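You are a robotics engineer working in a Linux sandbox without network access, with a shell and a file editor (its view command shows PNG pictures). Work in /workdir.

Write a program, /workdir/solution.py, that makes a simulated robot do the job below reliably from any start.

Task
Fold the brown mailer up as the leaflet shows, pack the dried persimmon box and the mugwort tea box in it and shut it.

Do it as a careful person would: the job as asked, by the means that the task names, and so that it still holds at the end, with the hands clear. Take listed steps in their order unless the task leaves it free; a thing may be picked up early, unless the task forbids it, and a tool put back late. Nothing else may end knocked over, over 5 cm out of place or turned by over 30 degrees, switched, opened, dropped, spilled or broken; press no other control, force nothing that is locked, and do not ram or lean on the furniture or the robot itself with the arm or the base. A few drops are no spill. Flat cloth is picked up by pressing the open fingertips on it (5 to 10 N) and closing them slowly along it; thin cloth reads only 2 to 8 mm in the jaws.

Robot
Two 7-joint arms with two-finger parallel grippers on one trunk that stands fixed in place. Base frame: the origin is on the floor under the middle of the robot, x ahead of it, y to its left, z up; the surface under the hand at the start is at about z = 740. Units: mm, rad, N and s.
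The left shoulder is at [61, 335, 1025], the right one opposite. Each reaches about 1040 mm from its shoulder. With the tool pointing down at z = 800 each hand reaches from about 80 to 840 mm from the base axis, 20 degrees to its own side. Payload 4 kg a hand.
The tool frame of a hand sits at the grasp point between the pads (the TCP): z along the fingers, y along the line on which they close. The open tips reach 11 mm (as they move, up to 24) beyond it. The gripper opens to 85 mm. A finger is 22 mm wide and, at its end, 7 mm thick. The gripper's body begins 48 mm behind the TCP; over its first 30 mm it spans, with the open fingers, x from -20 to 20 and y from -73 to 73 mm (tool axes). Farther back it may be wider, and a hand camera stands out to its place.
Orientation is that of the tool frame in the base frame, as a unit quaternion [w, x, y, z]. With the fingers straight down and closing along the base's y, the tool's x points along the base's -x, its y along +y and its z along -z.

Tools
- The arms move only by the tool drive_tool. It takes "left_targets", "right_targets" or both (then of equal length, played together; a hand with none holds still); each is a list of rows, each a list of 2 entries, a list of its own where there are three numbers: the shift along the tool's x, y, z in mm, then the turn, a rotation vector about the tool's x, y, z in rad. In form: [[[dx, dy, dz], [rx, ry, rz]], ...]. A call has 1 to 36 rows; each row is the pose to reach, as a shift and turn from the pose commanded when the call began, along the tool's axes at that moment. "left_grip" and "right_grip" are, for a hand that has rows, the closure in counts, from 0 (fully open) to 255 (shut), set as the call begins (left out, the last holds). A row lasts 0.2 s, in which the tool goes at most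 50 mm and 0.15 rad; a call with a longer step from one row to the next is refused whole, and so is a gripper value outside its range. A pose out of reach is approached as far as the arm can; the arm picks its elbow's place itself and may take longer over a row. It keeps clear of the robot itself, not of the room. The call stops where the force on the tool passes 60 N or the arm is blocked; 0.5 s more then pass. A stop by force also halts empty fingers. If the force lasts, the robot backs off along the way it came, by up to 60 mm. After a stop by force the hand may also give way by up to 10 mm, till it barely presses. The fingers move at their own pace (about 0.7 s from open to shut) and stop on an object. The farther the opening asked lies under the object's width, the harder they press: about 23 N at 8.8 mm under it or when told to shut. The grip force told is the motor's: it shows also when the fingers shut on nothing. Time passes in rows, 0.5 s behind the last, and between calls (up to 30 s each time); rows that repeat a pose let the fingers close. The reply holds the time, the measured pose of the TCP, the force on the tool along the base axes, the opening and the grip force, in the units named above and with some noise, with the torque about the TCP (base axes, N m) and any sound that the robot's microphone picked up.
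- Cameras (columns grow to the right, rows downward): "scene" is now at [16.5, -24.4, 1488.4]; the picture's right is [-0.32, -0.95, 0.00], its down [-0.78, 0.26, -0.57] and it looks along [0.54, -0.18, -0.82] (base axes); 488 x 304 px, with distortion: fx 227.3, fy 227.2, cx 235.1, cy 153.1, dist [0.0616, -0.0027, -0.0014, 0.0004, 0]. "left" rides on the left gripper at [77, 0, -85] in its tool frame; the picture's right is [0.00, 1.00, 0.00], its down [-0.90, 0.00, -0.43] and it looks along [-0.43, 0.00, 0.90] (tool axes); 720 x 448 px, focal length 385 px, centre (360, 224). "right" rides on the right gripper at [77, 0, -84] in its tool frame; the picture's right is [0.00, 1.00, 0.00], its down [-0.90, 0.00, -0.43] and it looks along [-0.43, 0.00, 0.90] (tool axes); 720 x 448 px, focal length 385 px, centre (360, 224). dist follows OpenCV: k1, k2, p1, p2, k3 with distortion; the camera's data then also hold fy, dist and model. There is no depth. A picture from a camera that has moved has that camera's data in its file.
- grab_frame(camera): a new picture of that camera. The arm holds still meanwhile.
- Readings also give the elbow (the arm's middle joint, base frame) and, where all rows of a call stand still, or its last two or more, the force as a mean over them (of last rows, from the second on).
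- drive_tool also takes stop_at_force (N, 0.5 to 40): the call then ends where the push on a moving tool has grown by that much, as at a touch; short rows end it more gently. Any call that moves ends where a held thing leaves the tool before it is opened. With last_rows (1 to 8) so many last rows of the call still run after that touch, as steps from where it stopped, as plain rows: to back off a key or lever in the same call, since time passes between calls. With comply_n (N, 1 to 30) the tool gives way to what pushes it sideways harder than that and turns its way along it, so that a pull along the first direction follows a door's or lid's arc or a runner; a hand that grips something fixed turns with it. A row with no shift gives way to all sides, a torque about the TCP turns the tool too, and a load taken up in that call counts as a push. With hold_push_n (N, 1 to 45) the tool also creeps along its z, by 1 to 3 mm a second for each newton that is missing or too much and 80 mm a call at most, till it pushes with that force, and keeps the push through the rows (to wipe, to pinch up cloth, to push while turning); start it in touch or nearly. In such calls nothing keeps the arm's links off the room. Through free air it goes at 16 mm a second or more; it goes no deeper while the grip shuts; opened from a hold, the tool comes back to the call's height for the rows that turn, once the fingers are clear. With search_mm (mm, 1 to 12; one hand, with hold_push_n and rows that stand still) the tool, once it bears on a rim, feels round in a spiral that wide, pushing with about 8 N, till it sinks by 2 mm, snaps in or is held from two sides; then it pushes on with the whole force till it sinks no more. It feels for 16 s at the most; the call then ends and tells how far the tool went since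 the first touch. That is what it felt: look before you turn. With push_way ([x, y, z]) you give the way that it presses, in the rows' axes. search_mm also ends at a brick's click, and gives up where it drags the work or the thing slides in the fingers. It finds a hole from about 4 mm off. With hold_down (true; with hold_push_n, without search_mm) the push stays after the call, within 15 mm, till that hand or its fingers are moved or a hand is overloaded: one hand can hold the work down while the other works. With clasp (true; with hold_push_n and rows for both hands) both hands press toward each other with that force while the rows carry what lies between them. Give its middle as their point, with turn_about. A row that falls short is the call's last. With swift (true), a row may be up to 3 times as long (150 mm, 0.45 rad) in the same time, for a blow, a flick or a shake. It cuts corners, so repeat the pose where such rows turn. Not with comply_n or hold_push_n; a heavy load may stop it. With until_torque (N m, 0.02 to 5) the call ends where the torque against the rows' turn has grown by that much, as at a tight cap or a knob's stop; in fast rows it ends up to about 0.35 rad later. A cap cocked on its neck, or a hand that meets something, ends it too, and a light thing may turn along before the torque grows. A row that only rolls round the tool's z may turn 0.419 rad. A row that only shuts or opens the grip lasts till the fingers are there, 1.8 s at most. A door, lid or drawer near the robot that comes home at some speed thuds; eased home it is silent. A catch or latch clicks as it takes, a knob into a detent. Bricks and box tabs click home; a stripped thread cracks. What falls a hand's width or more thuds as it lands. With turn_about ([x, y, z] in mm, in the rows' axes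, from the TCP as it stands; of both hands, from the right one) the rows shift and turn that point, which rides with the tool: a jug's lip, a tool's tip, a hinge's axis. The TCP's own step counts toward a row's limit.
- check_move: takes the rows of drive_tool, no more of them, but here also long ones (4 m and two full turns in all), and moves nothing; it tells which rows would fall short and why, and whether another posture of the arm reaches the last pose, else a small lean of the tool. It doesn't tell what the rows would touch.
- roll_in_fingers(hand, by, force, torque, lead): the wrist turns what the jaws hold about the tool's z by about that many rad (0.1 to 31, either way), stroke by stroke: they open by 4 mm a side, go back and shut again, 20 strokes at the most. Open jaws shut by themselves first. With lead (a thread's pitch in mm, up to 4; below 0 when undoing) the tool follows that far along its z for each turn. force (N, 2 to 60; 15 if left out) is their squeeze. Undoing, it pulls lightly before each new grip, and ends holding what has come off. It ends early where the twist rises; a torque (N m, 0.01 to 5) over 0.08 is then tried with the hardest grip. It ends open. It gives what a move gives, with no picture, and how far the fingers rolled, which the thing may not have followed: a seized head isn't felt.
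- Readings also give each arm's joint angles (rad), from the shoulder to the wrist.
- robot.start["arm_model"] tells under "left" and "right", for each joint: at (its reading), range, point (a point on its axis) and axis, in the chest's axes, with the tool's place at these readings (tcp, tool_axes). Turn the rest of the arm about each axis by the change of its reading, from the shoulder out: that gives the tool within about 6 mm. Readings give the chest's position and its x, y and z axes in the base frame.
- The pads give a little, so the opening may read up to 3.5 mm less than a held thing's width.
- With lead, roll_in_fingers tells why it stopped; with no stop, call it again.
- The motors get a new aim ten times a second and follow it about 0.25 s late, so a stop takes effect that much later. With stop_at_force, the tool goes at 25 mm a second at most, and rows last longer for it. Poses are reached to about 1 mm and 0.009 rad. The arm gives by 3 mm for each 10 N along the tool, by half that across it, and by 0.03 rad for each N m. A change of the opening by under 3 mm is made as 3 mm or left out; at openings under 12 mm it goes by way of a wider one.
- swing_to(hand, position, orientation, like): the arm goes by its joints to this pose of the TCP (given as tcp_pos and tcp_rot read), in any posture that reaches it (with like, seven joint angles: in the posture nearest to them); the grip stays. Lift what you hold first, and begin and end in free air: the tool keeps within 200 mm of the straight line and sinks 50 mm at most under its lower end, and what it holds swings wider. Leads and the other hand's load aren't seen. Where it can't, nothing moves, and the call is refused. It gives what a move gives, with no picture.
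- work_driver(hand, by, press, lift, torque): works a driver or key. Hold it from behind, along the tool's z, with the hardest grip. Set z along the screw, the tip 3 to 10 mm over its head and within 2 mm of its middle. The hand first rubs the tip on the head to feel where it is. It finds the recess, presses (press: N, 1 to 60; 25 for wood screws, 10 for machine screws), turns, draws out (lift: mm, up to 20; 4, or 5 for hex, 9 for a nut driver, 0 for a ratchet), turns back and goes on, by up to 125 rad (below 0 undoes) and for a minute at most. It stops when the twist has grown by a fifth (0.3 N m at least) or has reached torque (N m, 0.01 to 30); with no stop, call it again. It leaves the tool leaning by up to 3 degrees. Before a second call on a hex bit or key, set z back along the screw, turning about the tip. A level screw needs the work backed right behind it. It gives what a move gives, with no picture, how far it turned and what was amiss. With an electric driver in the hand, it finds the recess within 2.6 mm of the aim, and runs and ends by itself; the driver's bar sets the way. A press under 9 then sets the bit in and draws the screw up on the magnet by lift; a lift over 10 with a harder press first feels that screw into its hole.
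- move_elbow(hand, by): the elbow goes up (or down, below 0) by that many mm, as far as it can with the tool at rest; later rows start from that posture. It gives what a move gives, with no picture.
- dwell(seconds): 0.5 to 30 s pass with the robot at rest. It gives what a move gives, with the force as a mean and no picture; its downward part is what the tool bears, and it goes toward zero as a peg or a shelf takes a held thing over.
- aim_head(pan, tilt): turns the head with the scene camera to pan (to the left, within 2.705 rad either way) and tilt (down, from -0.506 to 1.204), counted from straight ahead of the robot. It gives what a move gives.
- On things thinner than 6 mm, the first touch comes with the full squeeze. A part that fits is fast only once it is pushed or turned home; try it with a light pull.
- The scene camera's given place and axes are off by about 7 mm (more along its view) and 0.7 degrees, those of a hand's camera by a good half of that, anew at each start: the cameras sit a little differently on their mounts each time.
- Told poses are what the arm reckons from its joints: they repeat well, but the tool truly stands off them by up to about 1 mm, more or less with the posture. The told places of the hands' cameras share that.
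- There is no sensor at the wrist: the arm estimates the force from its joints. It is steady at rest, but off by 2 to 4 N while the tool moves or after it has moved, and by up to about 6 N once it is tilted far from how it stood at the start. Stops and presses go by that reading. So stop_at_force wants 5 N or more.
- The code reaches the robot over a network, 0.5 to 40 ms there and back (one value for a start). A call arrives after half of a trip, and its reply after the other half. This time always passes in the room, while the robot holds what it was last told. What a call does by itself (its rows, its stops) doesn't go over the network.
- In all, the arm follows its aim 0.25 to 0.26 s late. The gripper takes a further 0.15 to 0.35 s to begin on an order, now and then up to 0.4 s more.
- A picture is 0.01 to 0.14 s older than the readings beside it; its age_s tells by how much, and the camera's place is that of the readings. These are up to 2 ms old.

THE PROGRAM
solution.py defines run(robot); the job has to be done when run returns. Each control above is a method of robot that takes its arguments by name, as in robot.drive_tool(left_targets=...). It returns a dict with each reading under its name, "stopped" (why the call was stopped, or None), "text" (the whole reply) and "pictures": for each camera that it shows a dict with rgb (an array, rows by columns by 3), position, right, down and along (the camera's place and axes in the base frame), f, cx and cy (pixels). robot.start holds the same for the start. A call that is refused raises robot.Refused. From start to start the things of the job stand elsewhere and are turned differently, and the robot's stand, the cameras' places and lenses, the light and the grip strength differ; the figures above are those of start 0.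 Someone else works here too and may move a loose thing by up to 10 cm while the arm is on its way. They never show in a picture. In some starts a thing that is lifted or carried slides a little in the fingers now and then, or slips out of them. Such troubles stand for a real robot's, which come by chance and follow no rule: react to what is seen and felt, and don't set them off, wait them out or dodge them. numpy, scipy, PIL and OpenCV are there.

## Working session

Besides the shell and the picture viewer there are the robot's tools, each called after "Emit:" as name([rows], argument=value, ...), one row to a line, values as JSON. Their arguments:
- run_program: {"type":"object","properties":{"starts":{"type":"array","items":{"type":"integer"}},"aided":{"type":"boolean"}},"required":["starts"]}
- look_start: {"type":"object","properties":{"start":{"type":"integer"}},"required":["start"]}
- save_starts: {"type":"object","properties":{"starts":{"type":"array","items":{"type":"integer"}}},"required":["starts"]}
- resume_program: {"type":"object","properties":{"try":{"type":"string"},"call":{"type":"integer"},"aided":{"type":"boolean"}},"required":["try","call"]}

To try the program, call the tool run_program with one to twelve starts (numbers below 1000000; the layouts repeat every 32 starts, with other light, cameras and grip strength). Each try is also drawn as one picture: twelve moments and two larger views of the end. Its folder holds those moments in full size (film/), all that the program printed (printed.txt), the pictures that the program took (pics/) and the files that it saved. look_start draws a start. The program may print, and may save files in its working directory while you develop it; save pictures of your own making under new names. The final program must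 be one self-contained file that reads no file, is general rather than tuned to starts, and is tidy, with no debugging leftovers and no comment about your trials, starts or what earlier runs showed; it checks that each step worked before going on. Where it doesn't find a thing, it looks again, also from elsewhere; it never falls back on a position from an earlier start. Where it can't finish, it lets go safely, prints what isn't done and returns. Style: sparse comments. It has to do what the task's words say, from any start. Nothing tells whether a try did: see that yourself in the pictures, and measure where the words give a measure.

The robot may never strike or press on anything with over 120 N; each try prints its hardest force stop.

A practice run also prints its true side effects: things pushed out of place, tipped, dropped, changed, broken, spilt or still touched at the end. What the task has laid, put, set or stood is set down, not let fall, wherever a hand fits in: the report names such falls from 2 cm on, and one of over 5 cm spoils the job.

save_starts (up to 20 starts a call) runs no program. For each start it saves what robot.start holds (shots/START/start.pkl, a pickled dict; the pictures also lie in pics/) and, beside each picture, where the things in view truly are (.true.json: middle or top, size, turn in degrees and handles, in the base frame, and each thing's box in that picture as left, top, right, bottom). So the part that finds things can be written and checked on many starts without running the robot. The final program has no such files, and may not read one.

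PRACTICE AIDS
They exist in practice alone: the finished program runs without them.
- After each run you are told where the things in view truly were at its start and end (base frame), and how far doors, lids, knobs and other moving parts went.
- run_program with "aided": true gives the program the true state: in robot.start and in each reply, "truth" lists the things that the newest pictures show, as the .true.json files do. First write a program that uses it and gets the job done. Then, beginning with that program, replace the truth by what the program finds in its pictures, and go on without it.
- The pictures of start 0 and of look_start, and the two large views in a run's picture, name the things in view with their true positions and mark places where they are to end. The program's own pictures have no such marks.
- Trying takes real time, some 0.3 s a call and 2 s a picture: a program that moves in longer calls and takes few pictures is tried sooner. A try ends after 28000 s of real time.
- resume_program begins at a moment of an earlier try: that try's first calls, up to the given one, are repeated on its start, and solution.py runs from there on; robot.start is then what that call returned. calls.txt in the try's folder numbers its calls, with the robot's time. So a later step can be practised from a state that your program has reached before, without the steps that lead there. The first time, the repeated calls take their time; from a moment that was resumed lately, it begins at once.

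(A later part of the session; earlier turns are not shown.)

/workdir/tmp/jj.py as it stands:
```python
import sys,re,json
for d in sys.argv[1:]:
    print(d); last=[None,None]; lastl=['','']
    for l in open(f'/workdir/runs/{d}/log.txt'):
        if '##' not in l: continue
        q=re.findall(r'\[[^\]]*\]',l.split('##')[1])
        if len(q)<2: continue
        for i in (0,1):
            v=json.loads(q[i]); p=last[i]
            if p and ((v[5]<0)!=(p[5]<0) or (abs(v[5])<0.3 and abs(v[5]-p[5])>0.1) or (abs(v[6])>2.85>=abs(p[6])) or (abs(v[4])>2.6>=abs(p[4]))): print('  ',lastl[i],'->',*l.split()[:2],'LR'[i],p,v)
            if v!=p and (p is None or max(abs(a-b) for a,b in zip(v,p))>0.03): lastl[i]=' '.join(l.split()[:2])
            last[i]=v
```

Emit:
run_program(starts=[33,35,36,37,44,47,49,50,51,52,53,54], aided=true)

```text
start 33: the program ran to its end; ended at 797 s after 313 calls; force stops 0; side effects: none; picture: runs/064_start33/film.png
truly, at the start (base frame, mm): brown mailer middle [608.0, 72.0, 741.0], turned -121.0 degrees; dried persimmon box middle [676.0, 381.0, 750.0], turned -89.0 degrees; brown mailer inside top [611.0, 70.0, 743.0], turned -121.0 degrees; mugwort tea box middle [678.0, -265.0, 749.0], turned -93.0 degrees; brown mailer left front ear middle [595.0, 222.0, 741.0], turned to -0.0 degrees (shut 90.0, open 0.0); brown mailer front wall middle [531.0, 119.0, 741.0], turned to 0.0 degrees (shut 90.0, open 0.0); brown mailer left outer wall middle [675.0, 183.0, 741.0], turned to -0.0 degrees (shut 90.0, open 0.0); brown mailer left wall top middle [693.0, 213.0, 741.0], turned to 0.0 degrees (shut 90.0, open 0.0); brown mailer left inner wall middle [711.0, 242.0, 741.0], turned to 0.0 degrees (shut 90.0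, open 0.0); brown mailer right front ear middle [469.0, 15.0, 741.0], turned to -0.0 degrees (shut 90.0, open 0.0); brown mailer left back ear middle [747.0, 129.0, 741.0], turned to 0.0 degrees (shut 90.0, open 0.0); brown mailer right outer wall middle [541.0, -39.0, 741.0], turned to -0.0 degrees (shut 90.0, open 0.0); brown mailer back wall middle [685.0, 25.0, 741.0], turned to -0.0 degrees (shut 90.0, open 0.0); brown mailer right wall top middle [522.0, -69.0, 741.0], turned to 0.0 degrees (shut 90.0, open 0.0); brown mailer right inner wall middle [505.0, -98.0, 741.0], turned to 0.0 degrees (shut 90.0, open 0.0); brown mailer right back ear middle [621.0, -78.0, 741.0], turned to 0.0 degrees (shut 90.0, open 0.0)
truly, at the end (base frame, mm): brown mailer middle [520.0, 39.0, 741.0], turned -86.0 degrees; brown mailer right wall top middle [527.0, -56.0, 804.0], turned to 90.9 degrees (shut 90.0, open 0.0); brown mailer left wall top middle [513.0, 134.0, 804.0], turned to 91.5 degrees (shut 90.0, open 0.0); brown mailer right outer wall middle [527.0, -60.0, 773.0], turned to 89.6 degrees (shut 90.0, open 0.0); brown mailer left outer wall middle [513.0, 137.0, 773.0], turned to 89.6 degrees (shut 90.0, open 0.0); brown mailer right lid wing middle [526.0, -46.0, 780.0], turned to 94.9 degrees (shut 90.0, open 0.0); brown mailer left lid wing middle [514.0, 123.0, 780.0], turned to 95.6 degrees (shut 90.0, open 0.0); brown mailer right inner wall middle [526.0, -52.0, 773.0], turned to 88.5 degrees (shut 90.0, open 0.0); brown mailer left inner wall middle [513.0, 130.0, 773.0], turned to 87.8 degrees (shut 90.0, open 0.0); brown mailer lid middle [520.0, 39.0, 804.0], turned to 90.0 degrees (shut 90.0, open 0.0); brown mailer tuck flap middle [464.0, 35.0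, 775.0], turned to 89.6 degrees (shut 90.0, open 0.0); brown mailer front wall middle [461.0, 34.0, 773.0], turned to 89.4 degrees (shut 90.0, open 0.0); brown mailer back wall middle [578.0, 43.0, 773.0], turned to 90.8 degrees (shut 90.0, open 0.0)
truly, parts that move: brown mailer left front ear turns from 90 (shut) to 0 (open) degrees: -0 at the start, -0 to 151.7 on the way, 89.5 at the end; brown mailer front wall turns from 90 (shut) to 0 (open) degrees: 0 at the start, 0 to 129.6 on the way, 89.4 at the end; brown mailer left outer wall turns from 90 (shut) to 0 (open) degrees: -0 at the start, -0.1 to 90.4 on the way, 89.6 at the end; brown mailer left wall top turns from 90 (shut) to 0 (open) degrees: 0 at the start, 0 to 99 on the way, 91.5 at the end; brown mailer left inner wall turns from 90 (shut) to 0 (open) degrees: 0 at the start, 0 to 108.6 on the way, 87.8 at the end; brown mailer right front ear turns from 90 (shut) to 0 (open) degrees: -0 at the start, -0 to 158.8 on the way, 89.5 at the end; brown mailer left back ear turns from 90 (shut) to 0 (open) degrees: 0 at the start, -1.3 to 152.2 on the way, 89.5 at the end; brown mailer right outer wall turns from 90 (shut) to 0 (open) degrees: -0 at the start, -0 to 90.4 on the way, 89.6 at the end
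The mailer is folded up, packed and shut.

start 35: the program ran to its end; ended at 809 s after 319 calls; force stops 0; side effects: none; picture: runs/064_start35/film.png
truly, at the start (base frame, mm): brown mailer middle [618.0, -201.0, 741.0], turned -72.0 degrees; dried persimmon box middle [730.0, 195.0, 750.0], turned -90.0 degrees; brown mailer inside top [622.0, -200.0, 743.0], turned -72.0 degrees; mugwort tea box middle [730.0, -475.0, 749.0], turned -90.0 degrees; brown mailer right front ear middle [571.0, -344.0, 741.0], turned to -0.0 degrees (shut 90.0, open 0.0); brown mailer left inner wall middle [556.0, -12.0, 741.0], turned to 0.0 degrees (shut 90.0, open 0.0); brown mailer right wall top middle [669.0, -358.0, 741.0], turned to 0.0 degrees (shut 90.0, open 0.0); brown mailer right outer wall middle [658.0, -325.0, 741.0], turned to -0.0 degrees (shut 90.0, open 0.0); brown mailer right inner wall middle [679.0, -391.0, 741.0], turned to 0.0 degrees (shut 90.0, open 0.0); brown mailer front wall middle [532.0, -229.0, 741.0], turned to 0.0 degrees (shut 90.0, open 0.0); brown mailer left wall top middle [567.0, -45.0, 741.0], turned to 0.0 degrees (shut 90.0, open 0.0); brown mailer left outer wall middle [578.0, -78.0, 741.0], turned to -0.0 degrees (shut 90.0, open 0.0); brown mailer left back ear middle [665.0, -58.0, 741.0], turned to 0.0 degrees (shut 90.0, open 0.0); brown mailer right back ear middle [740.0, -289.0, 741.0], turned to 0.0 degrees (shut 90.0, open 0.0); brown mailer left front ear middle [496.0, -114.0, 741.0], turned to -0.0 degrees (shut 90.0, open 0.0); brown mailer left lid wing middle [755.0, -41.0, 741.0], turned to 0.0 degrees (shut 90.0, open 0.0)
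truly, at the end (base frame, mm): brown mailer middle [570.0, -42.0, 741.0], turned -85.0 degrees; brown mailer right wall top middle [579.0, -137.0, 804.0], turned to 91.0 degrees (shut 90.0, open 0.0); brown mailer left wall top middle [562.0, 52.0, 805.0], turned to 90.3 degrees (shut 90.0, open 0.0); brown mailer right outer wall middle [580.0, -140.0, 773.0], turned to 89.6 degrees (shut 90.0, open 0.0); brown mailer right lid wing middle [579.0, -127.0, 780.0], turned to 94.6 degrees (shut 90.0, open 0.0); brown mailer left outer wall middle [561.0, 56.0, 773.0], turned to 89.6 degrees (shut 90.0, open 0.0); brown mailer right inner wall middle [579.0, -133.0, 773.0], turned to 88.3 degrees (shut 90.0, open 0.0); brown mailer left lid wing middle [563.0, 43.0, 780.0], turned to 93.9 degrees (shut 90.0, open 0.0); brown mailer left inner wall middle [562.0, 49.0, 773.0], turned to 89.0 degrees (shut 90.0, open 0.0); brown mailer lid middle [571.0, -42.0, 804.0], turned to 89.9 degrees (shut 90.0, open 0.0); brown mailer tuck flap middle [514.0, -48.0, 775.0], turned to 89.7 degrees (shut 90.0, open 0.0); brown mailer front wall middle [511.0, -48.0, 773.0], turned to 89.4 degrees (shut 90.0, open 0.0); brown mailer back wall middle [629.0, -37.0, 773.0], turned to 90.8 degrees (shut 90.0, open 0.0)
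truly, parts that move: brown mailer right front ear turns from 90 (shut) to 0 (open) degrees: -0 at the start, -0 to 157.9 on the way, 89.5 at the end; brown mailer left inner wall turns from 90 (shut) to 0 (open) degrees: 0 at the start, 0 to 110 on the way, 89 at the end; brown mailer right wall top turns from 90 (shut) to 0 (open) degrees: 0 at the start, 0 to 99.4 on the way, 91 at the end; brown mailer right outer wall turns from 90 (shut) to 0 (open) degrees: -0 at the start, -0.1 to 90.4 on the way, 89.6 at the end; brown mailer right inner wall turns from 90 (shut) to 0 (open) degrees: 0 at the start, 0 to 107.5 on the way, 88.3 at the end; brown mailer front wall turns from 90 (shut) to 0 (open) degrees: 0 at the start, 0 to 127.4 on the way, 89.4 at the end; brown mailer left wall top turns from 90 (shut) to 0 (open) degrees: 0 at the start, -0.2 to 94.2 on the way, 90.3 at the end; brown mailer left outer wall turns from 90 (shut) to 0 (open) degrees: -0 at the start, -0 to 90.4 on the way, 89.6 at the end
The mailer is folded up, packed and shut.

start 36: the program ran to its end; ended at 818 s after 323 calls; force stops 0; side effects: none; picture: runs/064_start36/film.png
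truly, at the start (base frame, mm): brown mailer middle [569.0, -169.0, 741.0], turned -45.0 degrees; dried persimmon box middle [643.0, 215.0, 750.0], turned -99.0 degrees; brown mailer inside top [572.0, -166.0, 743.0], turned -45.0 degrees; mugwort tea box middle [680.0, -475.0, 749.0], turned -90.0 degrees; brown mailer left inner wall middle [428.0, -28.0, 741.0], turned to 0.0 degrees (shut 90.0, open 0.0); brown mailer left wall top middle [452.0, -52.0, 741.0], turned to 0.0 degrees (shut 90.0, open 0.0); brown mailer left back ear middle [546.0, -20.0, 741.0], turned to 0.0 degrees (shut 90.0, open 0.0); brown mailer left outer wall middle [477.0, -77.0, 741.0], turned to -0.0 degrees (shut 90.0, open 0.0); brown mailer left lid wing middle [618.0, 37.0, 741.0], turned to 0.0 degrees (shut 90.0, open 0.0); brown mailer left front ear middle [420.0, -146.0, 741.0], turned to -0.0 degrees (shut 90.0, open 0.0); brown mailer back wall middle [633.0, -104.0, 741.0], turned to -0.0 degrees (shut 90.0, open 0.0); brown mailer lid middle [696.0, -41.0, 741.0], turned to -0.0 degrees (shut 90.0, open 0.0); brown mailer front wall middle [505.0, -233.0, 741.0], turned to 0.0 degrees (shut 90.0, open 0.0); brown mailer right front ear middle [592.0, -317.0, 741.0], turned to -0.0 degrees (shut 90.0, open 0.0); brown mailer tuck flap middle [756.0, 19.0, 741.0], turned to -0.0 degrees (shut 90.0, open 0.0); brown mailer right outer wall middle [661.0, -260.0, 741.0], turned to -0.0 degrees (shut 90.0, open 0.0)
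truly, at the end (base frame, mm): brown mailer middle [518.0, -30.0, 741.0], turned -88.0 degrees; brown mailer right wall top middle [521.0, -125.0, 805.0], turned to 90.4 degrees (shut 90.0, open 0.0); brown mailer left wall top middle [515.0, 65.0, 804.0], turned to 91.8 degrees (shut 90.0, open 0.0); brown mailer right outer wall middle [521.0, -129.0, 773.0], turned to 89.6 degrees (shut 90.0, open 0.0); brown mailer left outer wall middle [515.0, 68.0, 773.0], turned to 89.6 degrees (shut 90.0, open 0.0); brown mailer right lid wing middle [521.0, -115.0, 781.0], turned to 95.6 degrees (shut 90.0, open 0.0); brown mailer left lid wing middle [516.0, 55.0, 781.0], turned to 95.6 degrees (shut 90.0, open 0.0); brown mailer right inner wall middle [521.0, -121.0, 773.0], turned to 88.9 degrees (shut 90.0, open 0.0); brown mailer left inner wall middle [515.0, 61.0, 773.0], turned to 87.6 degrees (shut 90.0, open 0.0); brown mailer lid middle [519.0, -30.0, 804.0], turned to 89.8 degrees (shut 90.0, open 0.0); brown mailer tuck flap middle [462.0, -32.0, 775.0], turned to 89.9 degrees (shut 90.0, open 0.0); brown mailer front wall middle [459.0, -32.0, 773.0], turned to 89.5 degrees (shut 90.0, open 0.0); brown mailer back wall middle [577.0, -28.0, 773.0], turned to 90.8 degrees (shut 90.0, open 0.0)
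truly, parts that move: brown mailer left inner wall turns from 90 (shut) to 0 (open) degrees: 0 at the start, 0 to 109.7 on the way, 87.6 at the end; brown mailer left wall top turns from 90 (shut) to 0 (open) degrees: 0 at the start, -0.2 to 98.8 on the way, 91.8 at the end; brown mailer left back ear turns from 90 (shut) to 0 (open) degrees: 0 at the start, -3 to 149.4 on the way, 89.5 at the end; brown mailer left outer wall turns from 90 (shut) to 0 (open) degrees: -0 at the start, -0.1 to 90.4 on the way, 89.6 at the end; brown mailer left lid wing turns from 90 (shut) to 0 (open) degrees: 0 at the start, 0 to 168.8 on the way, 95.6 at the end; brown mailer left front ear turns from 90 (shut) to 0 (open) degrees: -0 at the start, -0 to 158.8 on the way, 89.5 at the end; brown mailer back wall turns from 90 (shut) to 0 (open) degrees: -0 at the start, -0 to 136.3 on the way, 90.8 at the end; brown mailer lid turns from 90 (shut) to 0 (open) degrees: -0 at the start, -20.9 to 91.5 on the way, 89.8 at the end
The mailer is folded up, packed and shut.

start 37: the program ran to its end; ended at 797 s after 312 calls; force stops 0; side effects: none; picture: runs/064_start37/film.png
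truly, at the start (base frame, mm): brown mailer middle [561.0, 10.0, 741.0], turned -129.0 degrees; dried persimmon box middle [649.0, 379.0, 750.0], turned -88.0 degrees; brown mailer inside top [564.0, 7.0, 743.0], turned -129.0 degrees; mugwort tea box middle [677.0, -316.0, 749.0], turned -91.0 degrees; brown mailer left front ear middle [568.0, 160.0, 741.0], turned to -0.0 degrees (shut 90.0, open 0.0); brown mailer right inner wall middle [436.0, -145.0, 741.0], turned to 0.0 degrees (shut 90.0, open 0.0); brown mailer right wall top middle [458.0, -119.0, 741.0], turned to -0.0 degrees (shut 90.0, open 0.0); brown mailer front wall middle [491.0, 66.0, 741.0], turned to 0.0 degrees (shut 90.0, open 0.0); brown mailer right outer wall middle [480.0, -91.0, 741.0], turned to -0.0 degrees (shut 90.0, open 0.0); brown mailer left outer wall middle [643.0, 111.0, 741.0], turned to -0.0 degrees (shut 90.0, open 0.0); brown mailer left wall top middle [665.0, 138.0, 741.0], turned to 0.0 degrees (shut 90.0, open 0.0); brown mailer right back ear middle [554.0, -141.0, 741.0], turned to 0.0 degrees (shut 90.0, open 0.0); brown mailer right front ear middle [416.0, -29.0, 741.0], turned to -0.0 degrees (shut 90.0, open 0.0); brown mailer left inner wall middle [687.0, 165.0, 741.0], turned to 0.0 degrees (shut 90.0, open 0.0); brown mailer right lid wing middle [632.0, -189.0, 741.0], turned to 0.0 degrees (shut 90.0, open 0.0); brown mailer left back ear middle [707.0, 48.0, 741.0], turned to 0.0 degrees (shut 90.0, open 0.0)
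truly, at the end (base frame, mm): brown mailer left wall top middle [514.0, 97.0, 804.0], turned to 91.7 degrees (shut 90.0, open 0.0); brown mailer right wall top middle [527.0, -93.0, 804.0], turned to 92.1 degrees (shut 90.0, open 0.0); brown mailer left outer wall middle [514.0, 101.0, 773.0], turned to 89.6 degrees (shut 90.0, open 0.0); brown mailer right outer wall middle [527.0, -96.0, 773.0], turned to 89.6 degrees (shut 90.0, open 0.0); brown mailer left lid wing middle [515.0, 87.0, 779.0], turned to 94.3 degrees (shut 90.0, open 0.0); brown mailer left inner wall middle [514.0, 93.0, 773.0], turned to 87.6 degrees (shut 90.0, open 0.0); brown mailer right lid wing middle [527.0, -83.0, 779.0], turned to 94.5 degrees (shut 90.0, open 0.0); brown mailer right inner wall middle [526.0, -89.0, 773.0], turned to 87.2 degrees (shut 90.0, open 0.0); brown mailer lid middle [521.0, 2.0, 802.0], turned to 91.3 degrees (shut 90.0, open 0.0); brown mailer front wall middle [461.0, -2.0, 773.0], turned to 89.4 degrees (shut 90.0, open 0.0); brown mailer tuck flap middle [464.0, -2.0, 772.0], turned to 88.3 degrees (shut 90.0, open 0.0); brown mailer back wall middle [579.0, 6.0, 773.0], turned to 91.0 degrees (shut 90.0, open 0.0)
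truly, parts that move: brown mailer left front ear turns from 90 (shut) to 0 (open) degrees: -0 at the start, -0 to 157.6 on the way, 89.5 at the end; brown mailer right inner wall turns from 90 (shut) to 0 (open) degrees: 0 at the start, 0 to 107.8 on the way, 87.2 at the end; brown mailer right wall top turns from 90 (shut) to 0 (open) degrees: -0 at the start, -0.8 to 99.2 on the way, 92.1 at the end; brown mailer front wall turns from 90 (shut) to 0 (open) degrees: 0 at the start, 0 to 131.5 on the way, 89.4 at the end; brown mailer right outer wall turns from 90 (shut) to 0 (open) degrees: -0 at the start, -0.1 to 90.4 on the way, 89.6 at the end; brown mailer left outer wall turns from 90 (shut) to 0 (open) degrees: -0 at the start, -0.1 to 90.4 on the way, 89.6 at the end; brown mailer left wall top turns from 90 (shut) to 0 (open) degrees: 0 at the start, 0 to 98.7 on the way, 91.7 at the end; brown mailer right back ear turns from 90 (shut) to 0 (open) degrees: 0 at the start, -0.1 to 155.2 on the way, 89.5 at the end
The mailer is folded up, packed and shut.

start 44: the program ran to its end; ended at 878 s after 348 calls; force stops 0; side effects: none; picture: runs/064_start44/film.png
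truly, at the start (base frame, mm): brown mailer middle [559.0, -45.0, 741.0], turned -124.0 degrees; dried persimmon box middle [678.0, 280.0, 750.0], turned -89.0 degrees; brown mailer inside top [563.0, -47.0, 743.0], turned -124.0 degrees; mugwort tea box middle [679.0, -375.0, 749.0], turned -91.0 degrees; brown mailer left front ear middle [552.0, 105.0, 741.0], turned to -0.0 degrees (shut 90.0, open 0.0); brown mailer left outer wall middle [631.0, 63.0, 741.0], turned to -0.0 degrees (shut 90.0, open 0.0); brown mailer right inner wall middle [449.0, -211.0, 741.0], turned to 0.0 degrees (shut 90.0, open 0.0); brown mailer left wall top middle [651.0, 92.0, 741.0], turned to 0.0 degrees (shut 90.0, open 0.0); brown mailer right wall top middle [468.0, -182.0, 741.0], turned to -0.0 degrees (shut 90.0, open 0.0); brown mailer front wall middle [484.0, 5.0, 741.0], turned to 0.0 degrees (shut 90.0, open 0.0); brown mailer right outer wall middle [487.0, -153.0, 741.0], turned to -0.0 degrees (shut 90.0, open 0.0); brown mailer left inner wall middle [670.0, 121.0, 741.0], turned to 0.0 degrees (shut 90.0, open 0.0); brown mailer right back ear middle [567.0, -195.0, 741.0], turned to 0.0 degrees (shut 90.0, open 0.0); brown mailer right front ear middle [418.0, -97.0, 741.0], turned to -0.0 degrees (shut 90.0, open 0.0); brown mailer right lid wing middle [648.0, -237.0, 741.0], turned to 0.0 degrees (shut 90.0, open 0.0); brown mailer left back ear middle [701.0, 6.0, 741.0], turned to 0.0 degrees (shut 90.0, open 0.0)
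truly, at the end (base frame, mm): brown mailer middle [522.0, -11.0, 741.0], turned -86.0 degrees; brown mailer left wall top middle [515.0, 84.0, 804.0], turned to 91.2 degrees (shut 90.0, open 0.0); brown mailer right wall top middle [529.0, -106.0, 804.0], turned to 91.5 degrees (shut 90.0, open 0.0); brown mailer left outer wall middle [514.0, 87.0, 773.0], turned to 89.6 degrees (shut 90.0, open 0.0); brown mailer left lid wing middle [516.0, 74.0, 780.0], turned to 94.2 degrees (shut 90.0, open 0.0); brown mailer right outer wall middle [529.0, -109.0, 773.0], turned to 89.6 degrees (shut 90.0, open 0.0); brown mailer left inner wall middle [515.0, 80.0, 773.0], turned to 88.1 degrees (shut 90.0, open 0.0); brown mailer right lid wing middle [529.0, -97.0, 780.0], turned to 93.0 degrees (shut 90.0, open 0.0); brown mailer right inner wall middle [529.0, -102.0, 773.0], turned to 87.9 degrees (shut 90.0, open 0.0); brown mailer lid middle [522.0, -11.0, 803.0], turned to 90.3 degrees (shut 90.0, open 0.0); brown mailer tuck flap middle [466.0, -15.0, 774.0], turned to 89.3 degrees (shut 90.0, open 0.0); brown mailer front wall middle [463.0, -16.0, 773.0], turned to 89.4 degrees (shut 90.0, open 0.0); brown mailer back wall middle [580.0, -7.0, 773.0], turned to 90.8 degrees (shut 90.0, open 0.0)
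truly, parts that move: brown mailer left front ear turns from 90 (shut) to 0 (open) degrees: -0 at the start, -0 to 152.2 on the way, 89.5 at the end; brown mailer left outer wall turns from 90 (shut) to 0 (open) degrees: -0 at the start, -0.1 to 90.4 on the way, 89.6 at the end; brown mailer right inner wall turns from 90 (shut) to 0 (open) degrees: 0 at the start, 0 to 109.2 on the way, 87.9 at the end; brown mailer left wall top turns from 90 (shut) to 0 (open) degrees: 0 at the start, 0 to 98.7 on the way, 91.2 at the end; brown mailer right wall top turns from 90 (shut) to 0 (open) degrees: -0 at the start, -0.1 to 98.9 on the way, 91.5 at the end; brown mailer front wall turns from 90 (shut) to 0 (open) degrees: 0 at the start, 0 to 131.9 on the way, 89.4 at the end; brown mailer right outer wall turns from 90 (shut) to 0 (open) degrees: -0 at the start, -0 to 90.4 on the way, 89.6 at the end; brown mailer left inner wall turns from 90 (shut) to 0 (open) degrees: 0 at the start, -0.1 to 109.3 on the way, 88.1 at the end
169 raise the right wall NOT DONE
180 raise the right wall NOT DONE
The mailer is folded up, packed and shut.

start 47: the program ran to its end; ended at 808 s after 321 calls; force stops 0; side effects: none; picture: runs/064_start47/film.png
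truly, at the start (base frame, mm): brown mailer middle [574.0, -31.0, 742.0], turned -96.0 degrees; dried persimmon box middle [680.0, 245.0, 750.0], turned -90.0 degrees; brown mailer inside top [578.0, -31.0, 743.0], turned -96.0 degrees; mugwort tea box middle [680.0, -425.0, 749.0], turned -90.0 degrees; brown mailer left inner wall middle [596.0, 167.0, 742.0], turned to 0.0 degrees (shut 90.0, open 0.0); brown mailer left front ear middle [499.0, 100.0, 742.0], turned to -0.0 degrees (shut 90.0, open 0.0); brown mailer left wall top middle [592.0, 133.0, 742.0], turned to 0.0 degrees (shut 90.0, open 0.0); brown mailer left outer wall middle [588.0, 98.0, 742.0], turned to -0.0 degrees (shut 90.0, open 0.0); brown mailer right inner wall middle [551.0, -229.0, 742.0], turned to 0.0 degrees (shut 90.0, open 0.0); brown mailer right wall top middle [555.0, -195.0, 742.0], turned to 0.0 degrees (shut 90.0, open 0.0); brown mailer right front ear middle [471.0, -141.0, 742.0], turned to -0.0 degrees (shut 90.0, open 0.0); brown mailer right outer wall middle [559.0, -160.0, 742.0], turned to -0.0 degrees (shut 90.0, open 0.0); brown mailer left back ear middle [676.0, 79.0, 742.0], turned to -0.0 degrees (shut 90.0, open 0.0); brown mailer front wall middle [484.0, -21.0, 742.0], turned to 0.0 degrees (shut 90.0, open 0.0); brown mailer right back ear middle [649.0, -161.0, 742.0], turned to -0.0 degrees (shut 90.0, open 0.0); brown mailer back wall middle [664.0, -41.0, 742.0], turned to -0.0 degrees (shut 90.0, open 0.0)
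truly, at the end (base frame, mm): brown mailer middle [519.0, -5.0, 741.0], turned -88.0 degrees; brown mailer left wall top middle [515.0, 90.0, 804.0], turned to 91.1 degrees (shut 90.0, open 0.0); brown mailer right wall top middle [523.0, -100.0, 804.0], turned to 91.2 degrees (shut 90.0, open 0.0); brown mailer left outer wall middle [515.0, 93.0, 773.0], turned to 89.6 degrees (shut 90.0, open 0.0); brown mailer right outer wall middle [523.0, -104.0, 773.0], turned to 89.6 degrees (shut 90.0, open 0.0); brown mailer left lid wing middle [516.0, 80.0, 781.0], turned to 94.4 degrees (shut 90.0, open 0.0); brown mailer right lid wing middle [522.0, -90.0, 781.0], turned to 94.6 degrees (shut 90.0, open 0.0); brown mailer left inner wall middle [516.0, 86.0, 773.0], turned to 88.2 degrees (shut 90.0, open 0.0); brown mailer lid middle [520.0, -5.0, 804.0], turned to 89.2 degrees (shut 90.0, open 0.0); brown mailer tuck flap middle [463.0, -7.0, 776.0], turned to 90.4 degrees (shut 90.0, open 0.0); brown mailer front wall middle [460.0, -7.0, 773.0], turned to 89.4 degrees (shut 90.0, open 0.0); brown mailer back wall middle [578.0, -3.0, 773.0], turned to 90.8 degrees (shut 90.0, open 0.0)
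truly, parts that move: brown mailer left inner wall turns from 90 (shut) to 0 (open) degrees: 0 at the start, -0.1 to 110.1 on the way, 88.2 at the end; brown mailer left front ear turns from 90 (shut) to 0 (open) degrees: -0 at the start, -0 to 155.2 on the way, 89.5 at the end; brown mailer left wall top turns from 90 (shut) to 0 (open) degrees: 0 at the start, 0 to 99 on the way, 91.1 at the end; brown mailer left outer wall turns from 90 (shut) to 0 (open) degrees: -0 at the start, -0.1 to 90.4 on the way, 89.6 at the end; brown mailer right inner wall turns from 90 (shut) to 0 (open) degrees: 0 at the start, 0 to 109.8 on the way, 88.2 at the end; brown mailer right wall top turns from 90 (shut) to 0 (open) degrees: 0 at the start, 0 to 98.9 on the way, 91.2 at the end; brown mailer right front ear turns from 90 (shut) to 0 (open) degrees: -0 at the start, -0 to 156.6 on the way, 89.5 at the end; brown mailer right outer wall turns from 90 (shut) to 0 (open) degrees: -0 at the start, -0.1 to 90.4 on the way, 89.6 at the end
The mailer is folded up, packed and shut.

start 49: the program ran to its end; ended at 790 s after 315 calls; force stops 0; side effects: none; picture: runs/064_start49/film.png
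truly, at the start (base frame, mm): brown mailer middle [544.0, -140.0, 741.0], turned -115.0 degrees; dried persimmon box middle [680.0, 195.0, 750.0], turned -90.0 degrees; brown mailer inside top [548.0, -141.0, 743.0], turned -115.0 degrees; mugwort tea box middle [680.0, -475.0, 749.0], turned -90.0 degrees; brown mailer right inner wall middle [460.0, -321.0, 741.0], turned to 0.0 degrees (shut 90.0, open 0.0); brown mailer right wall top middle [475.0, -289.0, 741.0], turned to 0.0 degrees (shut 90.0, open 0.0); brown mailer right back ear middle [574.0, -287.0, 741.0], turned to 0.0 degrees (shut 90.0, open 0.0); brown mailer right outer wall middle [489.0, -258.0, 741.0], turned to -0.0 degrees (shut 90.0, open 0.0); brown mailer right lid wing middle [661.0, -316.0, 741.0], turned to 0.0 degrees (shut 90.0, open 0.0); brown mailer right front ear middle [412.0, -212.0, 741.0], turned to -0.0 degrees (shut 90.0, open 0.0); brown mailer back wall middle [626.0, -178.0, 741.0], turned to -0.0 degrees (shut 90.0, open 0.0); brown mailer lid middle [707.0, -215.0, 741.0], turned to -0.0 degrees (shut 90.0, open 0.0); brown mailer tuck flap middle [784.0, -251.0, 741.0], turned to -0.0 degrees (shut 90.0, open 0.0); brown mailer front wall middle [462.0, -102.0, 741.0], turned to 0.0 degrees (shut 90.0, open 0.0)
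truly, at the end (base frame, mm): brown mailer middle [525.0, -51.0, 741.0], turned -86.0 degrees; brown mailer left wall top middle [519.0, 44.0, 804.0], turned to 91.0 degrees (shut 90.0, open 0.0); brown mailer right wall top middle [532.0, -146.0, 804.0], turned to 91.5 degrees (shut 90.0, open 0.0); brown mailer left outer wall middle [519.0, 47.0, 773.0], turned to 89.6 degrees (shut 90.0, open 0.0); brown mailer right outer wall middle [532.0, -150.0, 773.0], turned to 89.6 degrees (shut 90.0, open 0.0); brown mailer left lid wing middle [520.0, 34.0, 781.0], turned to 95.1 degrees (shut 90.0, open 0.0); brown mailer right lid wing middle [531.0, -136.0, 781.0], turned to 94.0 degrees (shut 90.0, open 0.0); brown mailer left inner wall middle [520.0, 40.0, 773.0], turned to 88.3 degrees (shut 90.0, open 0.0); brown mailer right inner wall middle [531.0, -142.0, 773.0], turned to 87.8 degrees (shut 90.0, open 0.0); brown mailer lid middle [526.0, -51.0, 804.0], turned to 89.7 degrees (shut 90.0, open 0.0); brown mailer tuck flap middle [469.0, -55.0, 775.0], turned to 90.0 degrees (shut 90.0, open 0.0); brown mailer front wall middle [466.0, -55.0, 773.0], turned to 89.4 degrees (shut 90.0, open 0.0); brown mailer back wall middle [584.0, -47.0, 773.0], turned to 90.8 degrees (shut 90.0, open 0.0)
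truly, parts that move: brown mailer right inner wall turns from 90 (shut) to 0 (open) degrees: 0 at the start, 0 to 108.7 on the way, 87.8 at the end; brown mailer right wall top turns from 90 (shut) to 0 (open) degrees: 0 at the start, 0 to 99 on the way, 91.5 at the end; brown mailer right back ear turns from 90 (shut) to 0 (open) degrees: 0 at the start, -2 to 155.2 on the way, 89.5 at the end; brown mailer right outer wall turns from 90 (shut) to 0 (open) degrees: -0 at the start, -0.1 to 90.4 on the way, 89.6 at the end; brown mailer right lid wing turns from 90 (shut) to 0 (open) degrees: 0 at the start, -28.4 to 165 on the way, 94 at the end; brown mailer right front ear turns from 90 (shut) to 0 (open) degrees: -0 at the start, -0 to 156.6 on the way, 89.5 at the end; brown mailer back wall turns from 90 (shut) to 0 (open) degrees: -0 at the start, -0 to 135.3 on the way, 90.8 at the end; brown mailer lid turns from 90 (shut) to 0 (open) degrees: -0 at the start, -17.3 to 91.5 on the way, 89.7 at the end
The mailer is folded up, packed and shut.

start 50: the program ran to its end; ended at 824 s after 329 calls; force stops 0; side effects: none; picture: runs/064_start50/film.png
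truly, at the start (base frame, mm): brown mailer middle [564.0, -23.0, 741.0], turned -121.0 degrees; dried persimmon box middle [645.0, 326.0, 750.0], turned -95.0 degrees; brown mailer inside top [568.0, -25.0, 743.0], turned -121.0 degrees; mugwort tea box middle [678.0, -372.0, 749.0], turned -88.0 degrees; brown mailer right inner wall middle [462.0, -194.0, 741.0], turned to 0.0 degrees (shut 90.0, open 0.0); brown mailer right wall top middle [480.0, -164.0, 741.0], turned to 0.0 degrees (shut 90.0, open 0.0); brown mailer right outer wall middle [497.0, -134.0, 741.0], turned to -0.0 degrees (shut 90.0, open 0.0); brown mailer right back ear middle [579.0, -172.0, 741.0], turned to 0.0 degrees (shut 90.0, open 0.0); brown mailer left front ear middle [550.0, 127.0, 741.0], turned to -0.0 degrees (shut 90.0, open 0.0); brown mailer front wall middle [487.0, 24.0, 741.0], turned to 0.0 degrees (shut 90.0, open 0.0); brown mailer right front ear middle [425.0, -81.0, 741.0], turned to -0.0 degrees (shut 90.0, open 0.0); brown mailer right lid wing middle [662.0, -210.0, 741.0], turned to 0.0 degrees (shut 90.0, open 0.0); brown mailer left outer wall middle [631.0, 89.0, 741.0], turned to -0.0 degrees (shut 90.0, open 0.0); brown mailer left wall top middle [649.0, 119.0, 741.0], turned to 0.0 degrees (shut 90.0, open 0.0); brown mailer back wall middle [642.0, -69.0, 741.0], turned to -0.0 degrees (shut 90.0, open 0.0); brown mailer left inner wall middle [666.0, 148.0, 741.0], turned to 0.0 degrees (shut 90.0, open 0.0)
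truly, at the end (base frame, mm): brown mailer middle [522.0, 0.0, 741.0], turned -88.0 degrees; brown mailer left wall top middle [519.0, 95.0, 804.0], turned to 91.8 degrees (shut 90.0, open 0.0); brown mailer left outer wall middle [519.0, 98.0, 773.0], turned to 89.6 degrees (shut 90.0, open 0.0); brown mailer left lid wing middle [519.0, 85.0, 780.0], turned to 95.8 degrees (shut 90.0, open 0.0); brown mailer lid middle [522.0, 0.0, 803.0], turned to 90.4 degrees (shut 90.0, open 0.0); brown mailer tuck flap middle [465.0, -2.0, 774.0], turned to 89.2 degrees (shut 90.0, open 0.0); brown mailer front wall middle [462.0, -2.0, 773.0], turned to 89.4 degrees (shut 90.0, open 0.0); brown mailer back wall middle [580.0, 2.0, 773.0], turned to 90.9 degrees (shut 90.0, open 0.0); brown mailer right wall top middle [525.0, -95.0, 804.0], turned to 91.1 degrees (shut 90.0, open 0.0); brown mailer right outer wall middle [525.0, -99.0, 773.0], turned to 89.6 degrees (shut 90.0, open 0.0); brown mailer right inner wall middle [525.0, -91.0, 773.0], turned to 88.2 degrees (shut 90.0, open 0.0)
truly, parts that move: brown mailer right inner wall turns from 90 (shut) to 0 (open) degrees: 0 at the start, 0 to 107.7 on the way, 88.2 at the end; brown mailer right wall top turns from 90 (shut) to 0 (open) degrees: 0 at the start, -0.7 to 99.3 on the way, 91.1 at the end; brown mailer right outer wall turns from 90 (shut) to 0 (open) degrees: -0 at the start, -0.1 to 90.4 on the way, 89.6 at the end; brown mailer right back ear turns from 90 (shut) to 0 (open) degrees: 0 at the start, -3.2 to 156.8 on the way, 89.5 at the end; brown mailer left front ear turns from 90 (shut) to 0 (open) degrees: -0 at the start, -0 to 155.5 on the way, 89.5 at the end; brown mailer front wall turns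 from 90 (shut) to 0 (open) degrees: 0 at the start, 0 to 131.5 on the way, 89.4 at the end; brown mailer right front ear turns from 90 (shut) to 0 (open) degrees: -0 at the start, -0 to 157.5 on the way, 89.5 at the end; brown mailer right lid wing turns from 90 (shut) to 0 (open) degrees: 0 at the start, -31.7 to 165.7 on the way, 94.4 at the end
318 press the lid home NOT DONE
The mailer is folded up, packed and shut.

start 51: the program ran to its end; ended at 776 s after 308 calls; force stops 0; side effects: none; picture: runs/064_start51/film.png
truly, at the start (base frame, mm): brown mailer middle [540.0, -86.0, 741.0], turned -61.0 degrees; dried persimmon box middle [680.0, 295.0, 750.0], turned -90.0 degrees; brown mailer inside top [544.0, -84.0, 743.0], turned -61.0 degrees; mugwort tea box middle [677.0, -364.0, 749.0], turned -92.0 degrees; brown mailer right front ear middle [522.0, -236.0, 741.0], turned to -0.0 degrees (shut 90.0, open 0.0); brown mailer front wall middle [462.0, -131.0, 741.0], turned to 0.0 degrees (shut 90.0, open 0.0); brown mailer right outer wall middle [604.0, -199.0, 741.0], turned to -0.0 degrees (shut 90.0, open 0.0); brown mailer right wall top middle [621.0, -230.0, 741.0], turned to 0.0 degrees (shut 90.0, open 0.0); brown mailer right inner wall middle [638.0, -260.0, 741.0], turned to 0.0 degrees (shut 90.0, open 0.0); brown mailer right back ear middle [678.0, -148.0, 741.0], turned to 0.0 degrees (shut 90.0, open 0.0); brown mailer left front ear middle [403.0, -24.0, 741.0], turned to -0.0 degrees (shut 90.0, open 0.0); brown mailer back wall middle [619.0, -42.0, 741.0], turned to -0.0 degrees (shut 90.0, open 0.0)
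truly, at the end (base frame, mm): brown mailer middle [517.0, -8.0, 741.0], turned -88.0 degrees; brown mailer right wall top middle [521.0, -104.0, 804.0], turned to 90.7 degrees (shut 90.0, open 0.0); brown mailer left wall top middle [514.0, 87.0, 804.0], turned to 91.1 degrees (shut 90.0, open 0.0); brown mailer right outer wall middle [521.0, -107.0, 773.0], turned to 89.6 degrees (shut 90.0, open 0.0); brown mailer left outer wall middle [514.0, 90.0, 773.0], turned to 89.6 degrees (shut 90.0, open 0.0); brown mailer right lid wing middle [521.0, -94.0, 781.0], turned to 94.3 degrees (shut 90.0, open 0.0); brown mailer left lid wing middle [514.0, 77.0, 781.0], turned to 94.2 degrees (shut 90.0, open 0.0); brown mailer left inner wall middle [514.0, 83.0, 773.0], turned to 88.2 degrees (shut 90.0, open 0.0); brown mailer lid middle [518.0, -8.0, 804.0], turned to 89.4 degrees (shut 90.0, open 0.0); brown mailer tuck flap middle [461.0, -11.0, 776.0], turned to 90.2 degrees (shut 90.0, open 0.0); brown mailer front wall middle [458.0, -11.0, 773.0], turned to 89.4 degrees (shut 90.0, open 0.0); brown mailer back wall middle [576.0, -6.0, 773.0], turned to 90.8 degrees (shut 90.0, open 0.0)
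truly, parts that move: brown mailer right front ear turns from 90 (shut) to 0 (open) degrees: -0 at the start, -0 to 155.7 on the way, 89.5 at the end; brown mailer front wall turns from 90 (shut) to 0 (open) degrees: 0 at the start, 0 to 131.5 on the way, 89.4 at the end; brown mailer right outer wall turns from 90 (shut) to 0 (open) degrees: -0 at the start, -0 to 90.4 on the way, 89.6 at the end; brown mailer right wall top turns from 90 (shut) to 0 (open) degrees: 0 at the start, 0 to 98.9 on the way, 90.7 at the end; brown mailer right inner wall turns from 90 (shut) to 0 (open) degrees: 0 at the start, 0 to 109.8 on the way, 88.6 at the end; brown mailer right back ear turns from 90 (shut) to 0 (open) degrees: 0 at the start, -4.2 to 155.8 on the way, 89.5 at the end; brown mailer left front ear turns from 90 (shut) to 0 (open) degrees: -0 at the start, -0 to 154.2 on the way, 89.5 at the end; brown mailer back wall turns from 90 (shut) to 0 (open) degrees: -0 at the start, -0 to 136.7 on the way, 90.8 at the end
The mailer is folded up, packed and shut.

start 52: the program ran to its end; ended at 803 s after 316 calls; force stops 0; side effects: none; picture: runs/064_start52/film.png
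truly, at the start (base frame, mm): brown mailer middle [618.0, 30.0, 741.0], turned -102.0 degrees; dried persimmon box middle [725.0, 336.0, 750.0], turned -87.0 degrees; brown mailer inside top [622.0, 30.0, 743.0], turned -102.0 degrees; mugwort tea box middle [730.0, -325.0, 749.0], turned -90.0 degrees; brown mailer left front ear middle [557.0, 168.0, 741.0], turned to -0.0 degrees (shut 90.0, open 0.0); brown mailer right inner wall middle [576.0, -164.0, 741.0], turned to 0.0 degrees (shut 90.0, open 0.0); brown mailer left outer wall middle [646.0, 157.0, 741.0], turned to -0.0 degrees (shut 90.0, open 0.0); brown mailer left wall top middle [653.0, 192.0, 741.0], turned to 0.0 degrees (shut 90.0, open 0.0); brown mailer right wall top middle [583.0, -131.0, 741.0], turned to 0.0 degrees (shut 90.0, open 0.0); brown mailer front wall middle [530.0, 50.0, 741.0], turned to 0.0 degrees (shut 90.0, open 0.0); brown mailer left inner wall middle [661.0, 225.0, 741.0], turned to 0.0 degrees (shut 90.0, open 0.0); brown mailer right front ear middle [505.0, -69.0, 741.0], turned to -0.0 degrees (shut 90.0, open 0.0); brown mailer right outer wall middle [590.0, -97.0, 741.0], turned to -0.0 degrees (shut 90.0, open 0.0); brown mailer right back ear middle [679.0, -107.0, 741.0], turned to 0.0 degrees (shut 90.0, open 0.0); brown mailer left back ear middle [731.0, 130.0, 741.0], turned to 0.0 degrees (shut 90.0, open 0.0); brown mailer back wall middle [707.0, 11.0, 741.0], turned to -0.0 degrees (shut 90.0, open 0.0)
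truly, at the end (base frame, mm): brown mailer left wall top middle [570.0, 88.0, 804.0], turned to 91.3 degrees (shut 90.0, open 0.0); brown mailer right wall top middle [579.0, -102.0, 804.0], turned to 90.8 degrees (shut 90.0, open 0.0); brown mailer left outer wall middle [570.0, 91.0, 773.0], turned to 89.6 degrees (shut 90.0, open 0.0); brown mailer left lid wing middle [570.0, 78.0, 781.0], turned to 95.0 degrees (shut 90.0, open 0.0); brown mailer right outer wall middle [579.0, -106.0, 773.0], turned to 89.6 degrees (shut 90.0, open 0.0); brown mailer right lid wing middle [579.0, -92.0, 781.0], turned to 94.2 degrees (shut 90.0, open 0.0); brown mailer left inner wall middle [570.0, 84.0, 773.0], turned to 88.1 degrees (shut 90.0, open 0.0); brown mailer lid middle [575.0, -7.0, 804.0], turned to 89.5 degrees (shut 90.0, open 0.0); brown mailer tuck flap middle [518.0, -10.0, 776.0], turned to 90.1 degrees (shut 90.0, open 0.0); brown mailer front wall middle [515.0, -10.0, 773.0], turned to 89.4 degrees (shut 90.0, open 0.0); brown mailer back wall middle [633.0, -4.0, 773.0], turned to 90.8 degrees (shut 90.0, open 0.0)
truly, parts that move: brown mailer left front ear turns from 90 (shut) to 0 (open) degrees: -0 at the start, -0 to 152.2 on the way, 89.5 at the end; brown mailer right inner wall turns from 90 (shut) to 0 (open) degrees: 0 at the start, 0 to 107.2 on the way, 88.6 at the end; brown mailer left outer wall turns from 90 (shut) to 0 (open) degrees: -0 at the start, -0.1 to 90.4 on the way, 89.6 at the end; brown mailer left wall top turns from 90 (shut) to 0 (open) degrees: 0 at the start, -0.1 to 98.8 on the way, 91.3 at the end; brown mailer right wall top turns from 90 (shut) to 0 (open) degrees: 0 at the start, -0.2 to 98.9 on the way, 90.8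 at the end; brown mailer front wall turns from 90 (shut) to 0 (open) degrees: 0 at the start, 0 to 129.2 on the way, 89.4 at the end; brown mailer left inner wall turns from 90 (shut) to 0 (open) degrees: 0 at the start, 0 to 110 on the way, 88.1 at the end; brown mailer right front ear turns from 90 (shut) to 0 (open) degrees: -0 at the start, -0 to 157.5 on the way, 89.5 at the end
The mailer is folded up, packed and shut.

start 53: the program ran to its end; ended at 768 s after 309 calls; force stops 0; side effects: none; picture: runs/064_start53/film.png
truly, at the start (base frame, mm): brown mailer middle [586.0, -184.0, 741.0], turned -77.0 degrees; dried persimmon box middle [730.0, 195.0, 750.0], turned -90.0 degrees; brown mailer inside top [590.0, -183.0, 743.0], turned -77.0 degrees; mugwort tea box middle [730.0, -475.0, 749.0], turned -90.0 degrees; brown mailer right front ear middle [526.0, -322.0, 741.0], turned to -0.0 degrees (shut 90.0, open 0.0); brown mailer right inner wall middle [630.0, -378.0, 741.0], turned to 0.0 degrees (shut 90.0, open 0.0); brown mailer right wall top middle [623.0, -344.0, 741.0], turned to 0.0 degrees (shut 90.0, open 0.0); brown mailer right outer wall middle [615.0, -310.0, 741.0], turned to -0.0 degrees (shut 90.0, open 0.0); brown mailer front wall middle [498.0, -204.0, 741.0], turned to 0.0 degrees (shut 90.0, open 0.0); brown mailer right back ear middle [700.0, -282.0, 741.0], turned to 0.0 degrees (shut 90.0, open 0.0); brown mailer back wall middle [674.0, -163.0, 741.0], turned to -0.0 degrees (shut 90.0, open 0.0); brown mailer left front ear middle [472.0, -86.0, 741.0], turned to -0.0 degrees (shut 90.0, open 0.0)
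truly, at the end (base frame, mm): brown mailer right wall top middle [575.0, -159.0, 804.0], turned to 91.2 degrees (shut 90.0, open 0.0); brown mailer left wall top middle [567.0, 32.0, 804.0], turned to 91.7 degrees (shut 90.0, open 0.0); brown mailer right outer wall middle [575.0, -162.0, 773.0], turned to 89.6 degrees (shut 90.0, open 0.0); brown mailer left outer wall middle [567.0, 35.0, 773.0], turned to 89.6 degrees (shut 90.0, open 0.0); brown mailer right lid wing middle [576.0, -149.0, 779.0], turned to 94.2 degrees (shut 90.0, open 0.0); brown mailer left lid wing middle [568.0, 22.0, 779.0], turned to 93.8 degrees (shut 90.0, open 0.0); brown mailer right inner wall middle [575.0, -155.0, 773.0], turned to 88.2 degrees (shut 90.0, open 0.0); brown mailer left inner wall middle [567.0, 28.0, 773.0], turned to 87.7 degrees (shut 90.0, open 0.0); brown mailer lid middle [572.0, -64.0, 802.0], turned to 91.3 degrees (shut 90.0, open 0.0); brown mailer front wall middle [512.0, -66.0, 773.0], turned to 89.4 degrees (shut 90.0, open 0.0); brown mailer tuck flap middle [515.0, -66.0, 772.0], turned to 88.3 degrees (shut 90.0, open 0.0); brown mailer back wall middle [630.0, -61.0, 773.0], turned to 91.0 degrees (shut 90.0, open 0.0)
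truly, parts that move: brown mailer right front ear turns from 90 (shut) to 0 (open) degrees: -0 at the start, -0 to 155.4 on the way, 89.5 at the end; brown mailer right inner wall turns from 90 (shut) to 0 (open) degrees: 0 at the start, 0 to 108.1 on the way, 88.2 at the end; brown mailer right wall top turns from 90 (shut) to 0 (open) degrees: 0 at the start, 0 to 98.9 on the way, 91.2 at the end; brown mailer right outer wall turns from 90 (shut) to 0 (open) degrees: -0 at the start, -0 to 90.4 on the way, 89.6 at the end; brown mailer front wall turns from 90 (shut) to 0 (open) degrees: 0 at the start, 0 to 131.2 on the way, 89.4 at the end; brown mailer right back ear turns from 90 (shut) to 0 (open) degrees: 0 at the start, -1.6 to 156.1 on the way, 89.5 at the end; brown mailer back wall turns from 90 (shut) to 0 (open) degrees: -0 at the start, -0 to 135.1 on the way, 91 at the end; brown mailer left front ear turns from 90 (shut) to 0 (open) degrees: -0 at the start, -0 to 154.2 on the way, 89.5 at the end
The mailer is folded up, packed and shut.

start 54: the program ran to its end; ended at 803 s after 314 calls; force stops 0; side effects: none; picture: runs/064_start54/film.png
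truly, at the start (base frame, mm): brown mailer middle [555.0, -88.0, 741.0], turned -89.0 degrees; dried persimmon box middle [680.0, 295.0, 750.0], turned -90.0 degrees; brown mailer inside top [559.0, -88.0, 743.0], turned -89.0 degrees; mugwort tea box middle [680.0, -375.0, 749.0], turned -90.0 degrees; brown mailer right wall top middle [559.0, -253.0, 741.0], turned to 0.0 degrees (shut 90.0, open 0.0); brown mailer right inner wall middle [560.0, -287.0, 741.0], turned to 0.0 degrees (shut 90.0, open 0.0); brown mailer right outer wall middle [558.0, -218.0, 741.0], turned to -0.0 degrees (shut 90.0, open 0.0); brown mailer right front ear middle [469.0, -211.0, 741.0], turned to -0.0 degrees (shut 90.0, open 0.0); brown mailer left inner wall middle [551.0, 111.0, 741.0], turned to 0.0 degrees (shut 90.0, open 0.0); brown mailer left wall top middle [552.0, 77.0, 741.0], turned to 0.0 degrees (shut 90.0, open 0.0); brown mailer left outer wall middle [553.0, 42.0, 741.0], turned to -0.0 degrees (shut 90.0, open 0.0); brown mailer right back ear middle [647.0, -207.0, 741.0], turned to 0.0 degrees (shut 90.0, open 0.0); brown mailer left front ear middle [464.0, 31.0, 741.0], turned to -0.0 degrees (shut 90.0, open 0.0); brown mailer front wall middle [465.0, -90.0, 741.0], turned to 0.0 degrees (shut 90.0, open 0.0); brown mailer left back ear middle [642.0, 35.0, 741.0], turned to 0.0 degrees (shut 90.0, open 0.0); brown mailer back wall middle [646.0, -86.0, 741.0], turned to -0.0 degrees (shut 90.0, open 0.0)
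truly, at the end (base frame, mm): brown mailer right wall top middle [530.0, -96.0, 804.0], turned to 91.0 degrees (shut 90.0, open 0.0); brown mailer left wall top middle [517.0, 94.0, 804.0], turned to 91.3 degrees (shut 90.0, open 0.0); brown mailer right outer wall middle [530.0, -100.0, 773.0], turned to 89.6 degrees (shut 90.0, open 0.0); brown mailer left outer wall middle [517.0, 97.0, 773.0], turned to 89.6 degrees (shut 90.0, open 0.0); brown mailer right lid wing middle [529.0, -87.0, 781.0], turned to 93.8 degrees (shut 90.0, open 0.0); brown mailer left lid wing middle [518.0, 84.0, 781.0], turned to 94.2 degrees (shut 90.0, open 0.0); brown mailer left inner wall middle [518.0, 90.0, 773.0], turned to 88.1 degrees (shut 90.0, open 0.0); brown mailer lid middle [524.0, -1.0, 805.0], turned to 89.1 degrees (shut 90.0, open 0.0); brown mailer tuck flap middle [467.0, -5.0, 777.0], turned to 90.5 degrees (shut 90.0, open 0.0); brown mailer front wall middle [464.0, -5.0, 773.0], turned to 89.4 degrees (shut 90.0, open 0.0); brown mailer back wall middle [582.0, 2.0, 773.0], turned to 90.8 degrees (shut 90.0, open 0.0)
truly, parts that move: brown mailer right wall top turns from 90 (shut) to 0 (open) degrees: 0 at the start, -0.1 to 98.9 on the way, 91 at the end; brown mailer right inner wall turns from 90 (shut) to 0 (open) degrees: 0 at the start, 0 to 107.8 on the way, 88.3 at the end; brown mailer right outer wall turns from 90 (shut) to 0 (open) degrees: -0 at the start, -0.1 to 90.4 on the way, 89.6 at the end; brown mailer right front ear turns from 90 (shut) to 0 (open) degrees: -0 at the start, -0 to 156.4 on the way, 89.5 at the end; brown mailer left inner wall turns from 90 (shut) to 0 (open) degrees: 0 at the start, 0 to 110.2 on the way, 88.1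 at the end; brown mailer left wall top turns from 90 (shut) to 0 (open) degrees: 0 at the start, -0.1 to 96.6 on the way, 91.3 at the end; brown mailer left outer wall turns from 90 (shut) to 0 (open) degrees: -0 at the start, -0.1 to 90.4 on the way, 89.6 at the end; brown mailer right back ear turns from 90 (shut) to 0 (open) degrees: 0 at the start, -4 to 156.2 on the way, 89.5 at the end
The mailer is folded up, packed and shut.
```

```bash
cd /workdir && grep -E 'FAILED|NOT DONE|REFUSED' runs/064_*/log.txt; python3 tmp/jj.py $(cd runs; ls -d 064_*) | head -40; grep -h gauge runs/064_*/log.txt | tr '\n' ';'; ls runs/064_start33 | head -20; cat runs/064_start33/printed.txt | head
```

```text
runs/064_start44/log.txt:169 >> NOT DONE
runs/064_start44/log.txt:180 >> NOT DONE
runs/064_start50/log.txt:318 >> NOT DONE
064_start33
064_start35
064_start36
064_start37
064_start44
064_start47
064_start49
   86 fold_ears:918 -> 87 fold_ears:919 L [-0.717, 1.157, -0.785, 2.143, -0.831, 0.316, 1.025] [-0.675, 1.194, -0.855, 2.152, -0.878, 0.211, 1.023]
064_start50
064_start51
064_start52
064_start53
064_start54
312 >> gauge 88;318 >> gauge 89;322 >> gauge 89;311 >> gauge 89;347 >> gauge 88;320 >> gauge 87;314 >> gauge 88;317 >> gauge 86;328 >> gauge 87;307 >> gauge 87;315 >> gauge 88;308 >> gauge 88;313 >> gauge 89;calls.txt
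film
film.png
log.txt
pics
printed.txt
s000.pkl
s013.pkl
s025.pkl
s048.pkl
s061.pkl
s075.pkl
s097.pkl
s109.pkl
s129.pkl
s151.pkl
s163.pkl
s171.pkl
s191.pkl
s216.pkl
The mailer is folded up, packed and shut.
```

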